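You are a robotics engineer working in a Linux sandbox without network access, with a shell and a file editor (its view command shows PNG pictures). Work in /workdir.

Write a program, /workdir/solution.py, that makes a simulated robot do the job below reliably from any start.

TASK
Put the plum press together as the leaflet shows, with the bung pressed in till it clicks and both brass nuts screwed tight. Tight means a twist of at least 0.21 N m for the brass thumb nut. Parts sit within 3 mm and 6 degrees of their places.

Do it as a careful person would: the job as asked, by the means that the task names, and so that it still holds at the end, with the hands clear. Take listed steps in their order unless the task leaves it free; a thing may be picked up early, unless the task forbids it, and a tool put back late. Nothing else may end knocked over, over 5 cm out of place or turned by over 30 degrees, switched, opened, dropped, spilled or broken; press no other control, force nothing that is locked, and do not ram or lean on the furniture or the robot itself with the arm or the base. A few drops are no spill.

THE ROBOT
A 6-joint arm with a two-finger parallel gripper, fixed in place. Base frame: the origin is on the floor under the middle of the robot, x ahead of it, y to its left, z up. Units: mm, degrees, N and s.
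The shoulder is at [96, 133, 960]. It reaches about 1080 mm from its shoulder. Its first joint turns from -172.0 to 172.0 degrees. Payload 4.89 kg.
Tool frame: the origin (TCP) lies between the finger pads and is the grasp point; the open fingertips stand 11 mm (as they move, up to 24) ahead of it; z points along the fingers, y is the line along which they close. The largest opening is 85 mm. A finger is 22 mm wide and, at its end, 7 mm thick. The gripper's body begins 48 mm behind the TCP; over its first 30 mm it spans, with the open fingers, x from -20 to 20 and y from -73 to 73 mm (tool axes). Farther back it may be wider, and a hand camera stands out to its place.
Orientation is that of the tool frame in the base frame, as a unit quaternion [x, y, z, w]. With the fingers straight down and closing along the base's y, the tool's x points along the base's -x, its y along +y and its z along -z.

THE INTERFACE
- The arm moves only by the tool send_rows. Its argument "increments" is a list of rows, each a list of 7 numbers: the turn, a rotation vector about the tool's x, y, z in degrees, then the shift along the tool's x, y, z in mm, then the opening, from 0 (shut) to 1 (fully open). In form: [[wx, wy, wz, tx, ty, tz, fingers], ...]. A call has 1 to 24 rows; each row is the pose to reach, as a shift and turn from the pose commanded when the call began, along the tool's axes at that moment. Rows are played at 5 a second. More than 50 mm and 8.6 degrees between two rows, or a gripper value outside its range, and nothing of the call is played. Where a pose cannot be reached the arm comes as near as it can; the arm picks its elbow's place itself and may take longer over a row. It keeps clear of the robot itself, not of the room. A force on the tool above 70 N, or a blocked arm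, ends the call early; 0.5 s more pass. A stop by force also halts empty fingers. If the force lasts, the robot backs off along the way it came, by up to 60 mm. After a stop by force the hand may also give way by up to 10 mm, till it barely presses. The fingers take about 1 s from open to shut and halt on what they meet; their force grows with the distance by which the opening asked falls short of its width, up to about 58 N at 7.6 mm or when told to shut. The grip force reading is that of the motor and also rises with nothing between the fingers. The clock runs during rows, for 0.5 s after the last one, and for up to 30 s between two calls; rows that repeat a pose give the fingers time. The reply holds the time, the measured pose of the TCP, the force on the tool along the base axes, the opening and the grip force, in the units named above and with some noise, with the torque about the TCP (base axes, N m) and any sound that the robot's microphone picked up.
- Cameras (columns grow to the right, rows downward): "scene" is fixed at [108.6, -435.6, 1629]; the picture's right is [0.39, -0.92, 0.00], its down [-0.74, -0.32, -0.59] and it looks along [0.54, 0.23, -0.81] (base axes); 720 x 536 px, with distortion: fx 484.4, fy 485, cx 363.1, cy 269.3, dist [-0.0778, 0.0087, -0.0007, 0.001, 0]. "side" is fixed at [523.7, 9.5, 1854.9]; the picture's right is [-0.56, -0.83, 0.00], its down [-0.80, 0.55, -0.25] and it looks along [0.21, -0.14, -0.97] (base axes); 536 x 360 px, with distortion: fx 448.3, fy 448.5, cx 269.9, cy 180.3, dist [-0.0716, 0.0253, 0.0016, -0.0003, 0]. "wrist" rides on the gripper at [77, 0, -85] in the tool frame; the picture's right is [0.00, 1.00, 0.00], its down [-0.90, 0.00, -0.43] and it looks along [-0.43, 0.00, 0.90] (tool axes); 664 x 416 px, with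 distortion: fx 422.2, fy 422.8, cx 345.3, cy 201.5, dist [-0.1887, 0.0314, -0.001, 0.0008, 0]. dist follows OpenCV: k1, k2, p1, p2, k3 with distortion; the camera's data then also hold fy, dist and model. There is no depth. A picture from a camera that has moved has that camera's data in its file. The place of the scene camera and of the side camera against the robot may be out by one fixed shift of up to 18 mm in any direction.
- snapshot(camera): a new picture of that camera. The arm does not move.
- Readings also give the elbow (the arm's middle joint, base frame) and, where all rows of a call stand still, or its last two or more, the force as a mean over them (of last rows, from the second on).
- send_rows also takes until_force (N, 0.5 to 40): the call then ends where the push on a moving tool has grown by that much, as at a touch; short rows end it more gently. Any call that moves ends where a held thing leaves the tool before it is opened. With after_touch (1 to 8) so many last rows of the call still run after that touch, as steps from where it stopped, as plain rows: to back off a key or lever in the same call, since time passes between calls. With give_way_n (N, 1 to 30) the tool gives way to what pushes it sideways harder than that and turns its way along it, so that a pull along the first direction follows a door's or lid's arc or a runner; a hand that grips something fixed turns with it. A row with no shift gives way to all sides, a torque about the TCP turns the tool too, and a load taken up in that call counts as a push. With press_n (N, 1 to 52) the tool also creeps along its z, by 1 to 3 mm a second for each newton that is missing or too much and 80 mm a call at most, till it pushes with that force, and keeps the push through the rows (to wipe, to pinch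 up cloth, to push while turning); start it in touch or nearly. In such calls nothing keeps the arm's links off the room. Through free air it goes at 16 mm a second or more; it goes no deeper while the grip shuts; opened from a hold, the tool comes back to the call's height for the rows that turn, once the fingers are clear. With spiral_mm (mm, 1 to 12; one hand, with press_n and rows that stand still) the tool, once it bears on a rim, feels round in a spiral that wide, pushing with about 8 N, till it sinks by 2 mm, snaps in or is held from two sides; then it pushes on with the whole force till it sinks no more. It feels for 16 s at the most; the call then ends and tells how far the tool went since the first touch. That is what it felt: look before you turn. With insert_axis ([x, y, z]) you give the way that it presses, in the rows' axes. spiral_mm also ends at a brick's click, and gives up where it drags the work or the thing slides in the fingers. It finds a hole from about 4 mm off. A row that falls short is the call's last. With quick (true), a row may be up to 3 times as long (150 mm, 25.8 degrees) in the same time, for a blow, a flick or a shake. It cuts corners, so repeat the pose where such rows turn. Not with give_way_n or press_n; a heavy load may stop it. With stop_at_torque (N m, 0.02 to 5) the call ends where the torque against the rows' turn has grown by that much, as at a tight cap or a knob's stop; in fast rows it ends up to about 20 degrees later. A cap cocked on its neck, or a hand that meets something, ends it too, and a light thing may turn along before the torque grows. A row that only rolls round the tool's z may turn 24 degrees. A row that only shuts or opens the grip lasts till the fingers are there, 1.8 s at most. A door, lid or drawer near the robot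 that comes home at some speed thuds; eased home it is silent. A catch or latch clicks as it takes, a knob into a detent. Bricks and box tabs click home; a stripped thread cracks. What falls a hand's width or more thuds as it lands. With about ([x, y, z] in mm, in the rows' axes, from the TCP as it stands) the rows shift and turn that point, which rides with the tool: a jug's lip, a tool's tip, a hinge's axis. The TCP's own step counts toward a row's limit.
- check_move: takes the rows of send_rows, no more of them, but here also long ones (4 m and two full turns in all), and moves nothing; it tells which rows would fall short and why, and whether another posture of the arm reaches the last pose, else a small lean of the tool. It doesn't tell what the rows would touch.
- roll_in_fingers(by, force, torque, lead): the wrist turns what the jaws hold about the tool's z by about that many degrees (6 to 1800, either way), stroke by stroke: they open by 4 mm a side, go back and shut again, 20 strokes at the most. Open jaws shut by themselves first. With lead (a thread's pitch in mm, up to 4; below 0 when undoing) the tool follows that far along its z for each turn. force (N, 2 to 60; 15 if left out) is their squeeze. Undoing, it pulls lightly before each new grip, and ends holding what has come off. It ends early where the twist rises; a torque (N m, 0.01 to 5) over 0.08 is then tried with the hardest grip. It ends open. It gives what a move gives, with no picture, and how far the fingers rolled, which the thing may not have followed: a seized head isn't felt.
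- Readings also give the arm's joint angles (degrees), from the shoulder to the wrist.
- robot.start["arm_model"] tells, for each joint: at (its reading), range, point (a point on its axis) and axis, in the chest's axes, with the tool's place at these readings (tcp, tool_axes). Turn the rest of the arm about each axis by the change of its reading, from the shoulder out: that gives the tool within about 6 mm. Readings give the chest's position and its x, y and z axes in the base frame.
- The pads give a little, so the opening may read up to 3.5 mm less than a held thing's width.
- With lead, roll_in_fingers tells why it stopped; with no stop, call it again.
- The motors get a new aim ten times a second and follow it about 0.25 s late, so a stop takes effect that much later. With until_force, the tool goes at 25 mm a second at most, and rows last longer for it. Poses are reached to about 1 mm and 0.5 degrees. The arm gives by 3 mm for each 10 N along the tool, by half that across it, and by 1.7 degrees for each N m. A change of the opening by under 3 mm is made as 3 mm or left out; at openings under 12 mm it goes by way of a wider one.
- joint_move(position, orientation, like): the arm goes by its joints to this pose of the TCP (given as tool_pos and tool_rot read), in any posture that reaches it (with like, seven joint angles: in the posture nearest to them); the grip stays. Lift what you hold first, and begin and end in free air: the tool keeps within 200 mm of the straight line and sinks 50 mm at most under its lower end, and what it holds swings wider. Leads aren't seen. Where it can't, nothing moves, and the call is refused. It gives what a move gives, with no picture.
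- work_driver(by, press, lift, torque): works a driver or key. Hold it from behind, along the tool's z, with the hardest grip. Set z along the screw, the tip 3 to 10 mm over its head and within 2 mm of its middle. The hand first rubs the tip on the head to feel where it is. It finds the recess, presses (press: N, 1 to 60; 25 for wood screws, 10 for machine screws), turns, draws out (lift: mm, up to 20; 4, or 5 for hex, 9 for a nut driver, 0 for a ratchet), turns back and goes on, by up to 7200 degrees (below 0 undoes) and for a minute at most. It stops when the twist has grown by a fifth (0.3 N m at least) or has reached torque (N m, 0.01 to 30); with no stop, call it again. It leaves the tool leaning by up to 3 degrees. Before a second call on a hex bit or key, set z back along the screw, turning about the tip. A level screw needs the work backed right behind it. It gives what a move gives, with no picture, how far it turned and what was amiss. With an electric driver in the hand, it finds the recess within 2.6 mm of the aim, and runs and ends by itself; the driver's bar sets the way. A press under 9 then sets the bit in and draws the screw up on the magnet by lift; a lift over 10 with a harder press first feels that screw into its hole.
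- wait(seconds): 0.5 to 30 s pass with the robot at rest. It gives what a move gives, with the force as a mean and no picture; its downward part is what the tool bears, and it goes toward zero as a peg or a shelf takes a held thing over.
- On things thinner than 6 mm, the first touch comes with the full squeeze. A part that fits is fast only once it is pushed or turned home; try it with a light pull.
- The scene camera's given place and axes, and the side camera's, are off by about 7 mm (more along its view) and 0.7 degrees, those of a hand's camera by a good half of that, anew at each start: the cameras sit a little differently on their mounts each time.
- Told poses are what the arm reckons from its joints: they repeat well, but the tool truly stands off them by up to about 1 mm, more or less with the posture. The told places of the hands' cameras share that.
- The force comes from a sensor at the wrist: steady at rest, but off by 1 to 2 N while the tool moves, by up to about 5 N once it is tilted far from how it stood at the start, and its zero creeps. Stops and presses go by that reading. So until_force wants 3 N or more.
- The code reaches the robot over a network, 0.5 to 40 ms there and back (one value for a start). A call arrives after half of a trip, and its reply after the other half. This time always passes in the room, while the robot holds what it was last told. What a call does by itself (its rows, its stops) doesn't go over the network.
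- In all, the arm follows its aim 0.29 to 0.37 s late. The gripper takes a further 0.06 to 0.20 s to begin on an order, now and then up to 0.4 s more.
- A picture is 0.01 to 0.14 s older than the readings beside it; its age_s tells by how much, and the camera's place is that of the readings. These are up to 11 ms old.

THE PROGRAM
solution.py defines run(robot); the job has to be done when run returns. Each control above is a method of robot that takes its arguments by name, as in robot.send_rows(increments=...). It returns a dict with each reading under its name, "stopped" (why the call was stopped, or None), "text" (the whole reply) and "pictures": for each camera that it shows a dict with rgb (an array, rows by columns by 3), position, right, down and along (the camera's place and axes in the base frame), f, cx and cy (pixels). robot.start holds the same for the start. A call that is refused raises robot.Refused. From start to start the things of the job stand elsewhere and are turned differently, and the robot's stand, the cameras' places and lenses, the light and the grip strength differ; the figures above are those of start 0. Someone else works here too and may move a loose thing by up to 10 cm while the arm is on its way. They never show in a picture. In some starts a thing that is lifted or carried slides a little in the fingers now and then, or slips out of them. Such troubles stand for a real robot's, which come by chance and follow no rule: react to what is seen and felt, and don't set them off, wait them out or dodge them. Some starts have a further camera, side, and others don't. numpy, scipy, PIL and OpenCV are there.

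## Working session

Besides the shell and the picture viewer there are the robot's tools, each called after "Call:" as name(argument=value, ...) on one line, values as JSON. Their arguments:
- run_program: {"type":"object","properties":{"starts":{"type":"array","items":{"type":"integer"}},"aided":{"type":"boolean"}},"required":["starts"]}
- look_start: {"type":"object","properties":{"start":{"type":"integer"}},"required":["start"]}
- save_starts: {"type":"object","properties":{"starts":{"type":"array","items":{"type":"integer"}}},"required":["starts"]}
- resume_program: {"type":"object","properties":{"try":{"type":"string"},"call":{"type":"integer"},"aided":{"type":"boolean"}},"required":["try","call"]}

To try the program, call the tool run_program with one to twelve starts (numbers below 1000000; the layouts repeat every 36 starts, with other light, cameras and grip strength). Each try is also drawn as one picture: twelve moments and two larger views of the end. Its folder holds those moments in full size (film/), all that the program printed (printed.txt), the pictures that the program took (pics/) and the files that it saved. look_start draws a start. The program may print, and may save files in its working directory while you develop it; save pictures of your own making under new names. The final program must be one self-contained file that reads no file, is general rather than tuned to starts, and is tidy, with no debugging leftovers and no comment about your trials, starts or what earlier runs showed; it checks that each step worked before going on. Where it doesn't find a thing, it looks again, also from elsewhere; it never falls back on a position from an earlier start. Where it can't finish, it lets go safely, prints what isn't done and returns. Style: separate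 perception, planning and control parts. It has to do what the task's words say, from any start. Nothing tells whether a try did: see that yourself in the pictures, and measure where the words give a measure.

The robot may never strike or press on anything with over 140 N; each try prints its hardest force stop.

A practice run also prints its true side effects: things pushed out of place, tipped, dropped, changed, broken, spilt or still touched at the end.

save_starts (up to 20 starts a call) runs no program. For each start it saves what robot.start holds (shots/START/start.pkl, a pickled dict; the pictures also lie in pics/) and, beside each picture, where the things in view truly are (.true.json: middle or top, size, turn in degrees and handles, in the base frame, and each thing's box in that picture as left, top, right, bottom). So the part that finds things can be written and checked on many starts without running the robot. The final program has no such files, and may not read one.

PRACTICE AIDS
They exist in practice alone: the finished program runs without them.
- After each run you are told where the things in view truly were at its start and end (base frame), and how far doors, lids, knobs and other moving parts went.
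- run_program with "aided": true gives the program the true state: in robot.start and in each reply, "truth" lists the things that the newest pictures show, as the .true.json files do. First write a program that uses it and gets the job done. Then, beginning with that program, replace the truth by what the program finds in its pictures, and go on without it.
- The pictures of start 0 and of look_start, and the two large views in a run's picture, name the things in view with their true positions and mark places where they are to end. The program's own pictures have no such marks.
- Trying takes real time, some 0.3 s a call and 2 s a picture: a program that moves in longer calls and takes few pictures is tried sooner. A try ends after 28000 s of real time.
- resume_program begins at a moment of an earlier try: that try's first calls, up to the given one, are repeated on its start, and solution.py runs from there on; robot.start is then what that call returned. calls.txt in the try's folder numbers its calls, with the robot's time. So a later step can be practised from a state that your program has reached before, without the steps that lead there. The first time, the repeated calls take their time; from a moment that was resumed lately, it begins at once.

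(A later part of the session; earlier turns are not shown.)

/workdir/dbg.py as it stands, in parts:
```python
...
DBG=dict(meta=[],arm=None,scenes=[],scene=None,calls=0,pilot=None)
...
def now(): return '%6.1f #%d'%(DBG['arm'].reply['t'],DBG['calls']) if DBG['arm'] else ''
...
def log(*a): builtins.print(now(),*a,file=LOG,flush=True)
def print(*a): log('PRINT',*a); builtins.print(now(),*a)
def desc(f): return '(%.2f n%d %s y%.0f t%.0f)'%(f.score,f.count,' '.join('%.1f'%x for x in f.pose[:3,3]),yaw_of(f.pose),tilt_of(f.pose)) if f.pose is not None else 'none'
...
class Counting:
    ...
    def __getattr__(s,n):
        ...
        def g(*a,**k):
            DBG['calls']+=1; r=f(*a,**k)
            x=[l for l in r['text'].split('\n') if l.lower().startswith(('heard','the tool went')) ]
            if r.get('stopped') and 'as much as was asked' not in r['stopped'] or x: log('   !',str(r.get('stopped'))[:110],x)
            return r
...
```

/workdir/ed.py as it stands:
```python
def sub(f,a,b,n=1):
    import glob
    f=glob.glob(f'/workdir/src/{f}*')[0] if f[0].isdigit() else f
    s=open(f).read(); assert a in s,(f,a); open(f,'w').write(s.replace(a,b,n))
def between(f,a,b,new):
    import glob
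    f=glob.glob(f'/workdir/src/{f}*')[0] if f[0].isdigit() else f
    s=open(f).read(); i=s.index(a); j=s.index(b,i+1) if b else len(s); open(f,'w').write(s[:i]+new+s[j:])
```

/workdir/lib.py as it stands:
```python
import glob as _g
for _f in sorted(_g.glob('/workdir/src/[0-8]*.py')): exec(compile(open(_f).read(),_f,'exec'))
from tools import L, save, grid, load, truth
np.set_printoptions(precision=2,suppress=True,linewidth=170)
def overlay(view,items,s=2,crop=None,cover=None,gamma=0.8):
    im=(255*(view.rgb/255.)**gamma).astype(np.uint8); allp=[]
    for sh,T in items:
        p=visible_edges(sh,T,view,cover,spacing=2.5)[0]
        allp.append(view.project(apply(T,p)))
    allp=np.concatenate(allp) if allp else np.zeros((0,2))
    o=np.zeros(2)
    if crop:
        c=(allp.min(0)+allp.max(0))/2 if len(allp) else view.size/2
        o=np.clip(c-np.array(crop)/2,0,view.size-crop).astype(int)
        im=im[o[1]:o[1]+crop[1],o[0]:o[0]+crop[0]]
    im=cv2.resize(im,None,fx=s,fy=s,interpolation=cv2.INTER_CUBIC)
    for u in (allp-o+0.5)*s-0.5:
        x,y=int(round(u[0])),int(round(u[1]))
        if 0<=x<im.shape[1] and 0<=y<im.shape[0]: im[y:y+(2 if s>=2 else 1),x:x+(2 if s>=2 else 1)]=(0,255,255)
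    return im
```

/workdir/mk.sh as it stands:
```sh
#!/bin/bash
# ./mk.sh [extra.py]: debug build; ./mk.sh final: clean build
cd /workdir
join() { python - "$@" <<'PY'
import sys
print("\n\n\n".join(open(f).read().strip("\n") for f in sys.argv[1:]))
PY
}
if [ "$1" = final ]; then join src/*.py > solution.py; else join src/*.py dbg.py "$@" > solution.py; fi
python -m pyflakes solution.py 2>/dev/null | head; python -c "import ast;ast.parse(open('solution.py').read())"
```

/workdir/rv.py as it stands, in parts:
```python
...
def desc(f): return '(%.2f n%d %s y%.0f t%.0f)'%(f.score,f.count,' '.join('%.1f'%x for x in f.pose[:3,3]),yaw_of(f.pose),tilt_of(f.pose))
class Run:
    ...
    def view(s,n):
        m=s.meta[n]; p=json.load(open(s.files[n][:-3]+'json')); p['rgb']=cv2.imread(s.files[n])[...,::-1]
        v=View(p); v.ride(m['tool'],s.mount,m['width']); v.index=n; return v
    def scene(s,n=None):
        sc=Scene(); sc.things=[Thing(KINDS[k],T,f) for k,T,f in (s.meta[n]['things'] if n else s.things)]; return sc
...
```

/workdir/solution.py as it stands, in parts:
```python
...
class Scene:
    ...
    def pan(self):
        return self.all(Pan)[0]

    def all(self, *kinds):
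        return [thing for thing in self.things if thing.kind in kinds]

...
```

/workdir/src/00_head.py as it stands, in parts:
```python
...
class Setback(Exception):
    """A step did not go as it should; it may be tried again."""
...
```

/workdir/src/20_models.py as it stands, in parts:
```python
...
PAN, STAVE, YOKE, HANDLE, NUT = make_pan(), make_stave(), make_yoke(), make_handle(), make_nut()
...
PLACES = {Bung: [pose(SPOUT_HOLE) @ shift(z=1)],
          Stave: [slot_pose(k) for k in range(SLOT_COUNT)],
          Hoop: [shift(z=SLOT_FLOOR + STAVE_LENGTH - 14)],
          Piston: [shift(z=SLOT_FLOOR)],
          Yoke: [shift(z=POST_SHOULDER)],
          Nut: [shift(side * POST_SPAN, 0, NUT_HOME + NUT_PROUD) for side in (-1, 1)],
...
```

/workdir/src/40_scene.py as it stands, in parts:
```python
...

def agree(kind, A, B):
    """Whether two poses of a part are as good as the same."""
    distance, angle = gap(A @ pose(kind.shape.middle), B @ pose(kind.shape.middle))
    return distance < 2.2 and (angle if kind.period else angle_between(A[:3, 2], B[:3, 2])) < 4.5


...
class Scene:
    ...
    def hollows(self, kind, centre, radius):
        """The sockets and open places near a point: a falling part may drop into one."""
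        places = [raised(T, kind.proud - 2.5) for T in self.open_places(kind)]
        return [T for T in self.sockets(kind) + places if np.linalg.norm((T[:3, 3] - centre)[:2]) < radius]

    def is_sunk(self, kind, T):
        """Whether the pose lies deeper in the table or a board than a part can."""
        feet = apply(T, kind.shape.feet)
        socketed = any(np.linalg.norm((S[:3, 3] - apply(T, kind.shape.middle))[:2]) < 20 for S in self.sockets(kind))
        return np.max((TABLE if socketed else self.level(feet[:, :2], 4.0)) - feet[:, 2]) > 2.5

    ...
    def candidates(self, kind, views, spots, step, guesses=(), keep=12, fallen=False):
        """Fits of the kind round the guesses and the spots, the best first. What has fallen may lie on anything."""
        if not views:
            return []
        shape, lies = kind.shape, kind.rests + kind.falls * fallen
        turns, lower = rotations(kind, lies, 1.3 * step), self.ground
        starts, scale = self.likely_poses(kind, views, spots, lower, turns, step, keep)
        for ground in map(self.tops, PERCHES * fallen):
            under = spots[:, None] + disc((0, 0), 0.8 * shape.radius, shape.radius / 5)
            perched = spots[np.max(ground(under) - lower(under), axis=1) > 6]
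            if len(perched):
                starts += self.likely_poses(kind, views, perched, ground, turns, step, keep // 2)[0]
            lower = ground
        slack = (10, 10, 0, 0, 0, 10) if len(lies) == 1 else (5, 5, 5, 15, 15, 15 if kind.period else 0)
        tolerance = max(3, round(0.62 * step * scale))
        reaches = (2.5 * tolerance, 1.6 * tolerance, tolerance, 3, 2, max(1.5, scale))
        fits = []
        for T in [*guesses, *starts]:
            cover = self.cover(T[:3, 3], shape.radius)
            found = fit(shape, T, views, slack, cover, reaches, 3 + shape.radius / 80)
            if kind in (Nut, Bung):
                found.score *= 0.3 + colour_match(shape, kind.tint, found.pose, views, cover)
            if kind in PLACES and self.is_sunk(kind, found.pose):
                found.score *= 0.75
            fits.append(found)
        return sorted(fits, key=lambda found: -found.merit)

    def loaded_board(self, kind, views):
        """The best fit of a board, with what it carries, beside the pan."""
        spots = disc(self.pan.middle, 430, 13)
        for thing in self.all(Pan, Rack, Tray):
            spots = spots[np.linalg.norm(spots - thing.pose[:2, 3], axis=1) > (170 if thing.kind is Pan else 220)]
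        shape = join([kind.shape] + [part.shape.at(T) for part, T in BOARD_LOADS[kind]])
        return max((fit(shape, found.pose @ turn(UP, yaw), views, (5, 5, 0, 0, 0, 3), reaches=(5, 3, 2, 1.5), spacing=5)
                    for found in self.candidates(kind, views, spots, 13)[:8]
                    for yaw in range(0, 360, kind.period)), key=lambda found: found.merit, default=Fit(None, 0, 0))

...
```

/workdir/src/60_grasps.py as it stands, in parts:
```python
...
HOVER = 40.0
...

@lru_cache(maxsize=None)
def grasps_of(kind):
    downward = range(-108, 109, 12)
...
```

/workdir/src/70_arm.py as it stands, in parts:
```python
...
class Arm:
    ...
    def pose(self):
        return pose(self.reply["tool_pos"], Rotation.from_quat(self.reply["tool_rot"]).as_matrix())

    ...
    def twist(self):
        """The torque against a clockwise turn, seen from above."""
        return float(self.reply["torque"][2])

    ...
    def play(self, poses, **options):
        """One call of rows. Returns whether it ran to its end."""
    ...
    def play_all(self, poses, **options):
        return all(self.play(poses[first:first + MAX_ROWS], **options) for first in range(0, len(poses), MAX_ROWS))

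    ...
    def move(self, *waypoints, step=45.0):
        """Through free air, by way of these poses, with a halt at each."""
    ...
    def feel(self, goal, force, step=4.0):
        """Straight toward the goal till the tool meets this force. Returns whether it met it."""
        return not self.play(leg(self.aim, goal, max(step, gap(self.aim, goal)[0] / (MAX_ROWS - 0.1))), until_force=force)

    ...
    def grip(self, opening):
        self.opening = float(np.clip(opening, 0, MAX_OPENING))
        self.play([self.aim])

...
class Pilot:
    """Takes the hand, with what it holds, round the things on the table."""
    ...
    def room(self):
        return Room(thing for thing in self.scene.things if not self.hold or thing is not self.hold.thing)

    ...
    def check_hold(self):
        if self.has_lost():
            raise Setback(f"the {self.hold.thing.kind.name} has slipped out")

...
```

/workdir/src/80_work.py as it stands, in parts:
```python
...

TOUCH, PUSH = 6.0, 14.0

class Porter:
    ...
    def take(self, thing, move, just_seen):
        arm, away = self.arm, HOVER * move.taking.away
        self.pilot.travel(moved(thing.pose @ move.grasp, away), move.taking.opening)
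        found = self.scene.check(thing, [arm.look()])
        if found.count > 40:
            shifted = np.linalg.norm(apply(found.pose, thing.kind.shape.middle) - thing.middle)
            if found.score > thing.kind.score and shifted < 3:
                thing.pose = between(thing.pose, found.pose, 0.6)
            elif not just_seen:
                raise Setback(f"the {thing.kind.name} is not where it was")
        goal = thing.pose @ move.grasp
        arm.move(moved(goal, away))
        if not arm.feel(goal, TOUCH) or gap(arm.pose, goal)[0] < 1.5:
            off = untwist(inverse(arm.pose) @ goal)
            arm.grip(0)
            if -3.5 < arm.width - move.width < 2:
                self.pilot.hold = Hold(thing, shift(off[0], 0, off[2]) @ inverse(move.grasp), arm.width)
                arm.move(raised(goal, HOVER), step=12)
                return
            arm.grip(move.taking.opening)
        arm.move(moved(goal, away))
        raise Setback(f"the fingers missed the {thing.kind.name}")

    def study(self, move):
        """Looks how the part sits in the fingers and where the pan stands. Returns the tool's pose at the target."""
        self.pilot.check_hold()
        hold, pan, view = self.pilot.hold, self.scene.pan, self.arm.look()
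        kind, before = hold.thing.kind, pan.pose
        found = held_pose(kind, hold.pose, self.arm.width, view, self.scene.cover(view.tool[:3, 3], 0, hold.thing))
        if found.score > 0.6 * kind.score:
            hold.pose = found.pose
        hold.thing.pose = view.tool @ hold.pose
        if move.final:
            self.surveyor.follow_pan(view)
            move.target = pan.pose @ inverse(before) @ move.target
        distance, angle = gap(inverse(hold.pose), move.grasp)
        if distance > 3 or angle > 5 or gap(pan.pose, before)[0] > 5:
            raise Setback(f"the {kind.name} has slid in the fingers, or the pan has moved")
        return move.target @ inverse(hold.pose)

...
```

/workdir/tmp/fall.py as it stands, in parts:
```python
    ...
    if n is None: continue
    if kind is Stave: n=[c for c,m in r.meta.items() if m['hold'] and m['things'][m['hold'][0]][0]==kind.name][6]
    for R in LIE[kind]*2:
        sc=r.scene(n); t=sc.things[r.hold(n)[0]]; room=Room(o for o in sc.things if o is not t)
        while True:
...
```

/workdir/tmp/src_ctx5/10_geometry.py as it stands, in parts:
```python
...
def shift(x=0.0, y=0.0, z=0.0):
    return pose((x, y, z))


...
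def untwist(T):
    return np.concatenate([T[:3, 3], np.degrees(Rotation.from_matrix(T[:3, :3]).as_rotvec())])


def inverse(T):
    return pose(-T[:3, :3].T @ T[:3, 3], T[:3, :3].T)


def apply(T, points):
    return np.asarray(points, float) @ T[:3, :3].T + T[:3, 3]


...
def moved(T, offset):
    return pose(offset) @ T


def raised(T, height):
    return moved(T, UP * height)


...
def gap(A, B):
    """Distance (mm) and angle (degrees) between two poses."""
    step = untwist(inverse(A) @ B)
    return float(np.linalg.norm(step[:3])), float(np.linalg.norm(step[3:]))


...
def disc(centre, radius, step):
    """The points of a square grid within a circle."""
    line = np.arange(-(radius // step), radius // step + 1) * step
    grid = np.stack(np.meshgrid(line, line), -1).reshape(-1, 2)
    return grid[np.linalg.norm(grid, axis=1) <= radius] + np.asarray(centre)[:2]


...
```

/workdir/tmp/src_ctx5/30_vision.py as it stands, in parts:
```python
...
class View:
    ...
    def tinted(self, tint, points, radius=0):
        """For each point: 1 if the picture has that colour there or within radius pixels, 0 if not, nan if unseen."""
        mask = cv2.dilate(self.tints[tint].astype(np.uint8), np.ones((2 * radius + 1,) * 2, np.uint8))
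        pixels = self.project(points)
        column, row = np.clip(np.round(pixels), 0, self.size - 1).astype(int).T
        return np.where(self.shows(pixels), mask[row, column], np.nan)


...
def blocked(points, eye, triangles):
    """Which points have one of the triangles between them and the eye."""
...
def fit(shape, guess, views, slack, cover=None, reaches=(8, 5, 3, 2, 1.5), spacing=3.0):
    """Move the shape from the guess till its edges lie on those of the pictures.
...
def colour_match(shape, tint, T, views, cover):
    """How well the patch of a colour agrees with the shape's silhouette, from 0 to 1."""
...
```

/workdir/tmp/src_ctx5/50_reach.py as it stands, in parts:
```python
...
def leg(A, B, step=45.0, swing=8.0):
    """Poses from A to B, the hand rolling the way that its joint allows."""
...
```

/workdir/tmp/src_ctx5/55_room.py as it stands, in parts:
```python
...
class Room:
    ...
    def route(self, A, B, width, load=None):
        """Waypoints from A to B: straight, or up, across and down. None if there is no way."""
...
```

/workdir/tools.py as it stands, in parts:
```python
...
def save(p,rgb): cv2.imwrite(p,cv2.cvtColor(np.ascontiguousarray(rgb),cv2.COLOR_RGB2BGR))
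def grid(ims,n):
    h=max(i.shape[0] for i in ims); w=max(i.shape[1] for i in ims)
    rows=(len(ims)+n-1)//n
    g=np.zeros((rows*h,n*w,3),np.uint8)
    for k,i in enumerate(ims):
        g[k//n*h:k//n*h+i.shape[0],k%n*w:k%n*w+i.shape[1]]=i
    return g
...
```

View /workdir/tmp/a.png

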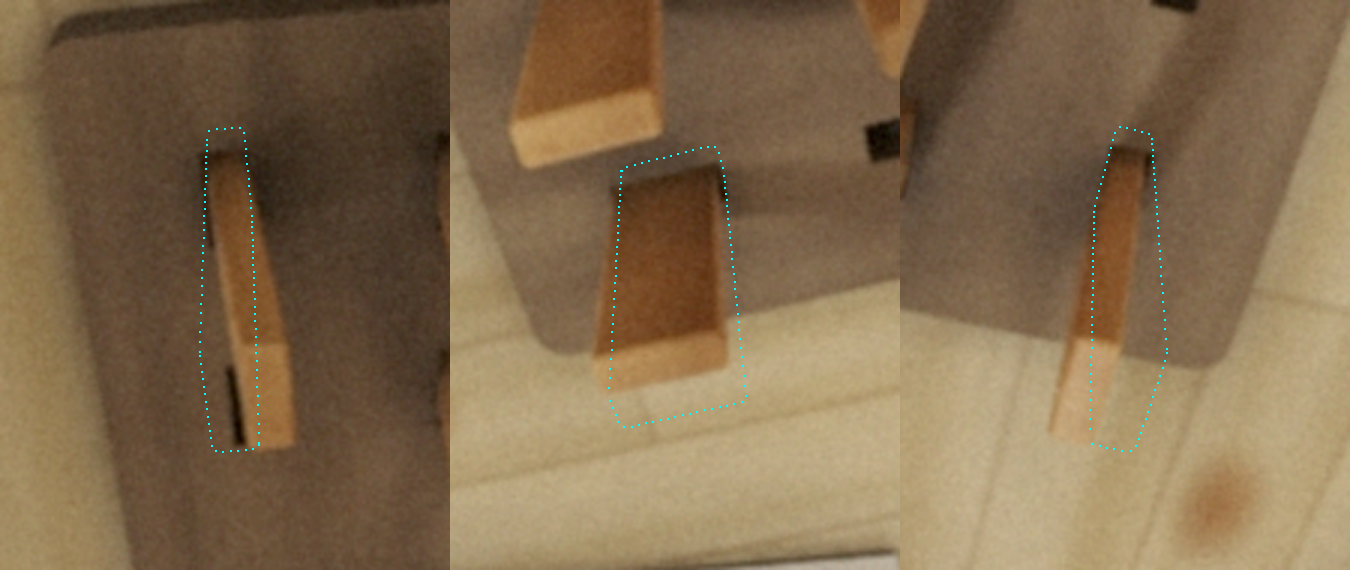

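```bash
cd /workdir; export OMP_NUM_THREADS=1 OPENBLAS_NUM_THREADS=1; python - <<'E'
from ed import *
between('40','''        fits = []
        for T in [*guesses, *starts]:''','    def loaded_board(','''
        def fit_from(T):
            cover = self.cover(T[:3, 3], shape.radius)
            found = fit(shape, T, views, slack, cover, reaches, 3 + shape.radius / 80)
            if kind in (Nut, Bung):
                found.score *= 0.3 + colour_match(shape, kind.tint, found.pose, views, cover)
            if kind in PLACES and self.is_sunk(kind, found.pose):
                found.score *= 0.75
            return found

        fits = ranked(map(fit_from, [*guesses, *starts]))
        while fallen and fits and fits[0].score > 0.5 * kind.score:
            best = fits[0]
            fits = ranked([*fits, *map(fit_from, jolted(shape, best.pose))])
            if fits[0].merit < 1.05 * best.merit:
                break
        return fits

''')
sub('40','''def agree(kind''','''def jolted(shape, T):
    """Poses a little way off T in every direction, to shake a fit out of a false match."""
    sizes = np.repeat([min(shape.radius / 4, 12), 7], 3)
    return [T @ pose(shape.middle) @ twist(step) @ pose(-shape.middle) for step in (*np.diag(sizes), *np.diag(-sizes))]


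def ranked(fits):
    return sorted(fits, key=lambda found: -found.merit)


def agree(kind''')
E
sed -i 's/^wide(18,3.*/wide(18,3,[245,247,249,251],Stave,(740,-90,760))/; s/^for st,n in ((23,497).*/for st,n in ():/' tmp/t1.py; python tmp/t1.py
```

```text
8 [147, 149, 151] (0.33 n146 887.9 -104.3 742.2 y44 t5) (0.33 n150 887.1 -103.4 744.2 y53 t5) 8s
24 [162, 164, 166] (0.59 n141 757.2 -229.0 756.6 y166 t1) (0.59 n141 757.2 -229.0 756.6 y166 t0) 12s
3 [239, 241, 243] (0.27 n239 749.6 -101.3 763.7 y45 t90) (0.26 n242 742.4 -94.2 763.4 y44 t90) 9s
23 [522, 524, 526] (0.50 n464 581.2 -292.1 780.5 y92 t1) (0.50 n466 581.1 -292.1 780.6 y92 t1) 8s
24 [688, 690, 692] (0.14 n344 772.3 -112.7 799.5 y-116 t91) (0.14 n341 772.3 -112.7 798.8 y-116 t91) 12s
rack (0.55 n1127 883.2 -34.9 740.0 y-135 t0) tray (0.60 n253 459.1 -417.3 740.0 y-135 t0) 3 (0.52 n159 775.8 -77.2 756.7 y37 t1) (0.51 n159 776.2 -76.8 756.8 y37 t0) (0.51 n160 776.3 -76.7 756.7 y36 t0) 94s
169
```

```bash
cd /workdir; export OMP_NUM_THREADS=1 OPENBLAS_NUM_THREADS=1; python - <<'E'
from rv import *
r=Run(18,8); sc=r.scene(151); t=sc.things[-1]; sc.things.remove(t); V=[r.view(n) for n in (147,149,151)]
H=sc.hollows(Stave,t.pose[:3,3],30)[0]; cover=sc.cover(H[:3,3],44); rng=np.random.default_rng(0); F=[]
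for i in range(150):
    T=H@shift(z=12)@twist(rng.normal(size=6)*[1,1,3,6,6,6])@shift(z=-12)
    F.append(fit(STAVE,T,V,(5,5,5,15,15,15),cover,(8,5,3,3,2,1.8),3.5))
F=ranked(F)
for f in F[:4]+F[10:60:12]: print(desc(f),untwist(inverse(H)@f.pose))
save('tmp/a.png',grid([overlay(v,[(STAVE,F[0].pose)],3,(150,190),cover) for v in V],3))
E
```

```text
(0.35 n147 887.8 -104.3 742.0 y-136 t5) [ 1.36  1.39 -1.98  5.07 -0.64 -0.84]
(0.34 n149 887.9 -104.3 742.1 y-136 t5) [ 1.32  1.37 -1.9   5.07 -0.63 -0.92]
(0.34 n148 887.9 -104.2 742.2 y-136 t5) [ 1.28  1.38 -1.84  5.09 -0.6  -0.95]
(0.34 n150 887.8 -104.3 742.2 y-136 t5) [ 1.38  1.4  -1.81  5.12 -0.71 -0.91]
(0.33 n163 887.3 -103.6 744.3 y-127 t5) [ 1.25  0.48  0.32  4.77 -0.84  7.95]
(0.33 n157 887.2 -103.4 744.1 y-127 t5) [ 1.15  0.29  0.09  4.56 -0.69  7.91]
(0.32 n146 887.1 -105.0 742.3 y-136 t6) [ 2.37  1.32 -1.67  5.14 -3.2  -1.25]
(0.32 n119 886.2 -107.8 730.7 y-138 t13) [  4.99   2.73 -13.31   6.13 -11.56  -2.66]
(0.25 n143 886.7 -106.7 740.3 y-141 t5) [ 3.89  2.26 -3.67  4.9  -1.53 -5.7 ]
```

View /workdir/tmp/a.png

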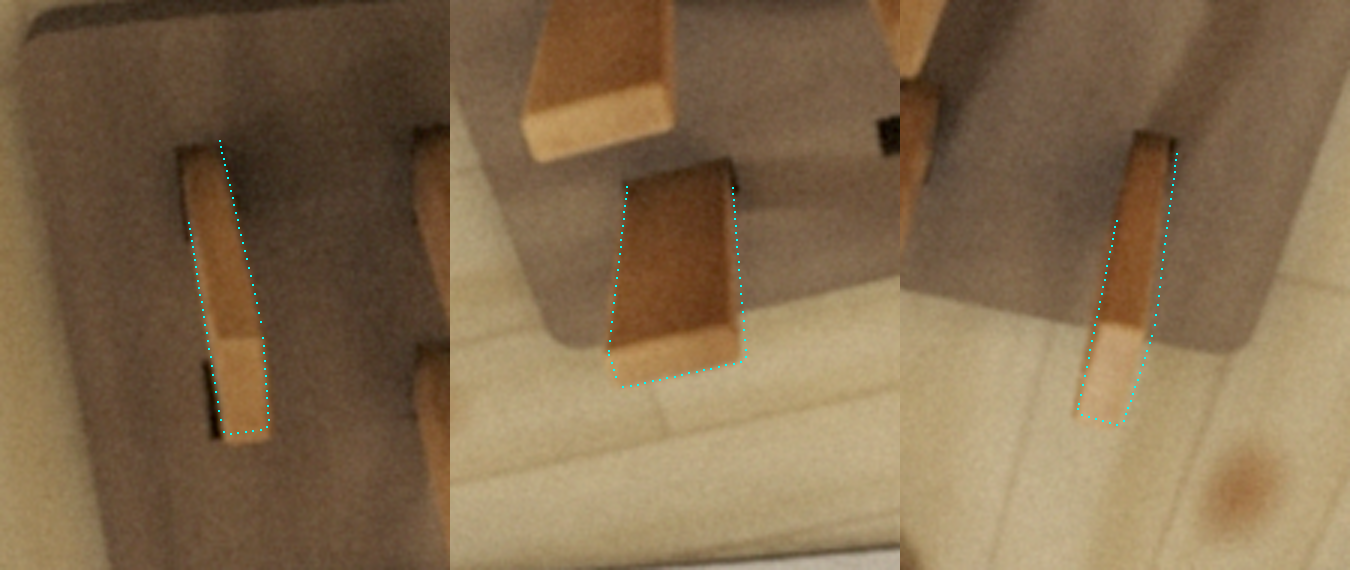

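```bash
cd /workdir; export OMP_NUM_THREADS=1 OPENBLAS_NUM_THREADS=1; cat > tmp/t2.py <<'E'
import sys; sys.path.insert(0,'/workdir')
from rv import *
def prec(kind,T,views,cover):
    hits=[]
    for v in views:
        P=apply(T,kind.shape.sketch); P=P[~blocked(P,v.eye,cover.triangles)]
        hits.append(v.tinted(kind.tint,P*0.85+0.15*apply(T,kind.shape.middle)))
    h=np.concatenate(hits); return np.nanmean(h) if np.isfinite(h).sum()>20 else np.nan
for st in (3,7,8,10,11,19,23,24):
    r=Run(18,st); ns=[n for n,m in r.meta.items() if sum(k[0]=='stave' for k in m['things'])==10 and not m['hold']]
    out=[]
    for n in ns[12:45:3]:
        sc=r.scene(n); v=r.view(n); out+=[prec(Stave,t.pose,[v],sc.cover(t.middle,44,t)) for t in sc.all(Stave)]
    out=np.array(out); out=out[np.isfinite(out)]; print(st,len(out),np.percentile(out,[2,10,50]))
r=Run(18,3); sc=r.scene(243); t=sc.things[-1]; sc.things.remove(t); V=[r.view(n) for n in (239,241,243)]
F=sc.candidates(Stave,V,disc(t.middle,13,3.2),3.2,[t.pose],16,True)
for f in F[:12:3]: print(desc(f),prec(Stave,f.pose,V,sc.cover(f.pose[:3,3],44)))
E
python tmp/t2.py
```

```text
3 40 [0.99 1.   1.  ]
7 27 [0.75 0.99 1.  ]
8 26 [0.9 1.  1. ]
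10 33 [0.74 0.94 1.  ]
11 40 [0.82 0.99 1.  ]
19 37 [1. 1. 1.]
23 36 [0.95 1.   1.  ]
24 28 [0.98 1.   1.  ]
(0.27 n239 749.6 -101.3 763.7 y45 t90) 0.4444444444444444
(0.26 n242 742.5 -94.1 763.9 y45 t90) 0.4068100358422939
(0.26 n242 742.4 -94.2 763.5 y44 t90) 0.4014336917562724
(0.25 n252 721.9 -73.5 763.9 y45 t90) 0.3225806451612903
```

```bash
cd /workdir; export OMP_NUM_THREADS=1 OPENBLAS_NUM_THREADS=1; python - <<'E'
from ed import *
sub('30','''@lru_cache(maxsize=None)
def sparse_outline''','''def colour_share(shape, tint, T, views, cover):
    """How much of the shape's visible surface has the colour in the pictures."""
    points = apply(T, shape.middle + 0.85 * (shape.sketch - shape.middle))
    coloured = np.concatenate([view.tinted(tint, points[~blocked(points, view.eye, cover.triangles if cover else ())])
                               for view in views])
    return np.nansum(coloured) / max(np.isfinite(coloured).sum(), 1)


@lru_cache(maxsize=None)
def sparse_outline''')
sub('40','''            if kind in PLACES and self.is_sunk''','''            if kind is Stave:
                found.score *= min(colour_share(shape, kind.tint, found.pose, views, cover) / 0.85, 1)
            if kind in PLACES and self.is_sunk''')
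sub('80','''                arm.move(raised(goal, HOVER), step=12)
                return
''','''                return self.lift(goal, move)
''')
sub('80','''    def study(self, move):''','''    def lift(self, goal, move):
        """Lifts the part just grasped, and lets go of it again if it is caught."""
        arm, hold = self.arm, self.pilot.hold
        if arm.feel(raised(goal, HOVER), SNAG, 5.0):
            self.pilot.check_hold()
            arm.move(goal, step=12)
            self.pilot.hold = None
            arm.grip(move.taking.opening)
            arm.move(moved(goal, HOVER * move.taking.away))
            raise Setback(f"the {hold.thing.kind.name} is caught")

    def study(self, move):''')
sub('80','TOUCH, PUSH = 6.0, 14.0','TOUCH, SNAG, PUSH = 6.0, 10.0, 14.0')
E
cat >> dbg.py <<'E'
INJECT=dict(bung=.3,stave=.09,hoop=.35,piston=.25,yoke=.3,nut=.18,handle=.25)
RATE=1.0
def _travel(s,goal,opening=None):
    if 'rng' not in DBG: DBG['rng']=np.random.default_rng(int(s.arm.robot.start['pictures']['scene']['rgb'].sum())%100000+SALT)
    rng=DBG['rng']
    if s.hold and gap(s.arm.aim,goal)[0]>60 and DBG.get('drops',0)<4 and rng.random()<RATE*INJECT[s.hold.thing.kind.name]:
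        arm=s.arm; way=s.room().route(arm.aim,goal,arm.width,apply(s.hold.pose,s.hold.thing.kind.shape.sketch))
        if way:
            DBG['drops']=DBG.get('drops',0)+1
            poses=[T for A,B in zip((arm.aim,*way),way) for T in leg(A,B)+[B]]; poses+=[poses[-1]]*3
            k=int(rng.integers(0,len(poses)-2)); poses=poses[:k+3]
            if len(poses)>24: arm.play_all(poses[:-24]); poses=poses[-24:]
            DBG['open']=(arm.width+9)/85; arm.play(poses); arm.grip(0)
            print('DROP',s.hold.thing.kind.name,np.round(apply(poses[-3]@s.hold.pose,s.hold.thing.kind.shape.middle)),'r%.0f'%np.linalg.norm((poses[-3]@s.hold.pose-s.scene.pan.pose)[:2,3]))
            raise Setback('dropped')
    return _travel0(s,goal,opening)
_travel0=Pilot.travel; Pilot.travel=_travel
SALT=1
E
python - <<'E'
from ed import *
sub('dbg.py',"            DBG['calls']+=1; r=f(*a,**k)","""            if 'open' in DBG:
                o=DBG.pop('open')
                for row in k['increments'][-3:]: row[6]=o
            DBG['calls']+=1; r=f(*a,**k)""")
sub('dbg.py',"def print(*a): log('PRINT',*a); builtins.print(now(),*a)","def print(*a): log('PRINT',*a); 'Setback: dropped' in a[0] or builtins.print('#%d'%DBG['calls'],*[str(x).replace('Setback: ','').replace('the ','').replace('; commanded pose is now measured one','')[:70] for x in a])")
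E
./mk.sh; python tmp/fall.py handle,nut,stave 0 | cut -c1-200
```

```text
0 handle t90 [701.  87. 752.] d23 w15 g1.5 15/31 a0.1/1.2 11s > w24 g0.0 0/0 a0.0/0.0 1s
0 handle t90 [592. -10. 752.] d71 w15 g1.5 15/31 a0.1/1.2 11s > w24 g0.0 0/0 a0.0/0.0 1s
0 nut t180 [ 844. -315.  748.] d19 w28 g0.8 0/0 a0.0/0.0 7s > w28 g2.3 45/45 a0.4/0.1 2s > w28 g0.0 45/45 a0.0/0.0 1s
0 nut t90 [ 560. -387.  770.] d13 w28 g0.3 45/45 a0.7/0.0 2s
0 nut t180 [762.  67. 748.] d11 w28 g2.3 45/45 a0.4/0.1 2s > w28 g0.0 45/45 a0.0/0.1 1s
0 nut t90 [ 669. -446.  754.] d55 w28 g0.1 30/60 a0.0/0.0 2s
0 stave t90 [ 752. -370.  744.] d20 w22 g2.0 36/54 a0.5/0.0 1s
0 stave t90 [682.   7. 751.] d26 w8 g0.7 48/42 a0.4/0.0 2s
0 stave t90 [706.  18. 744.] d33 w22 g2.0 42/48 a0.6/0.0 2s
0 stave t90 [888.   6. 767.] d12 w8 g0.4 6/6 a0.0/0.0 21s > w8 g0.7 48/42 a0.4/0.0 3s
139
```

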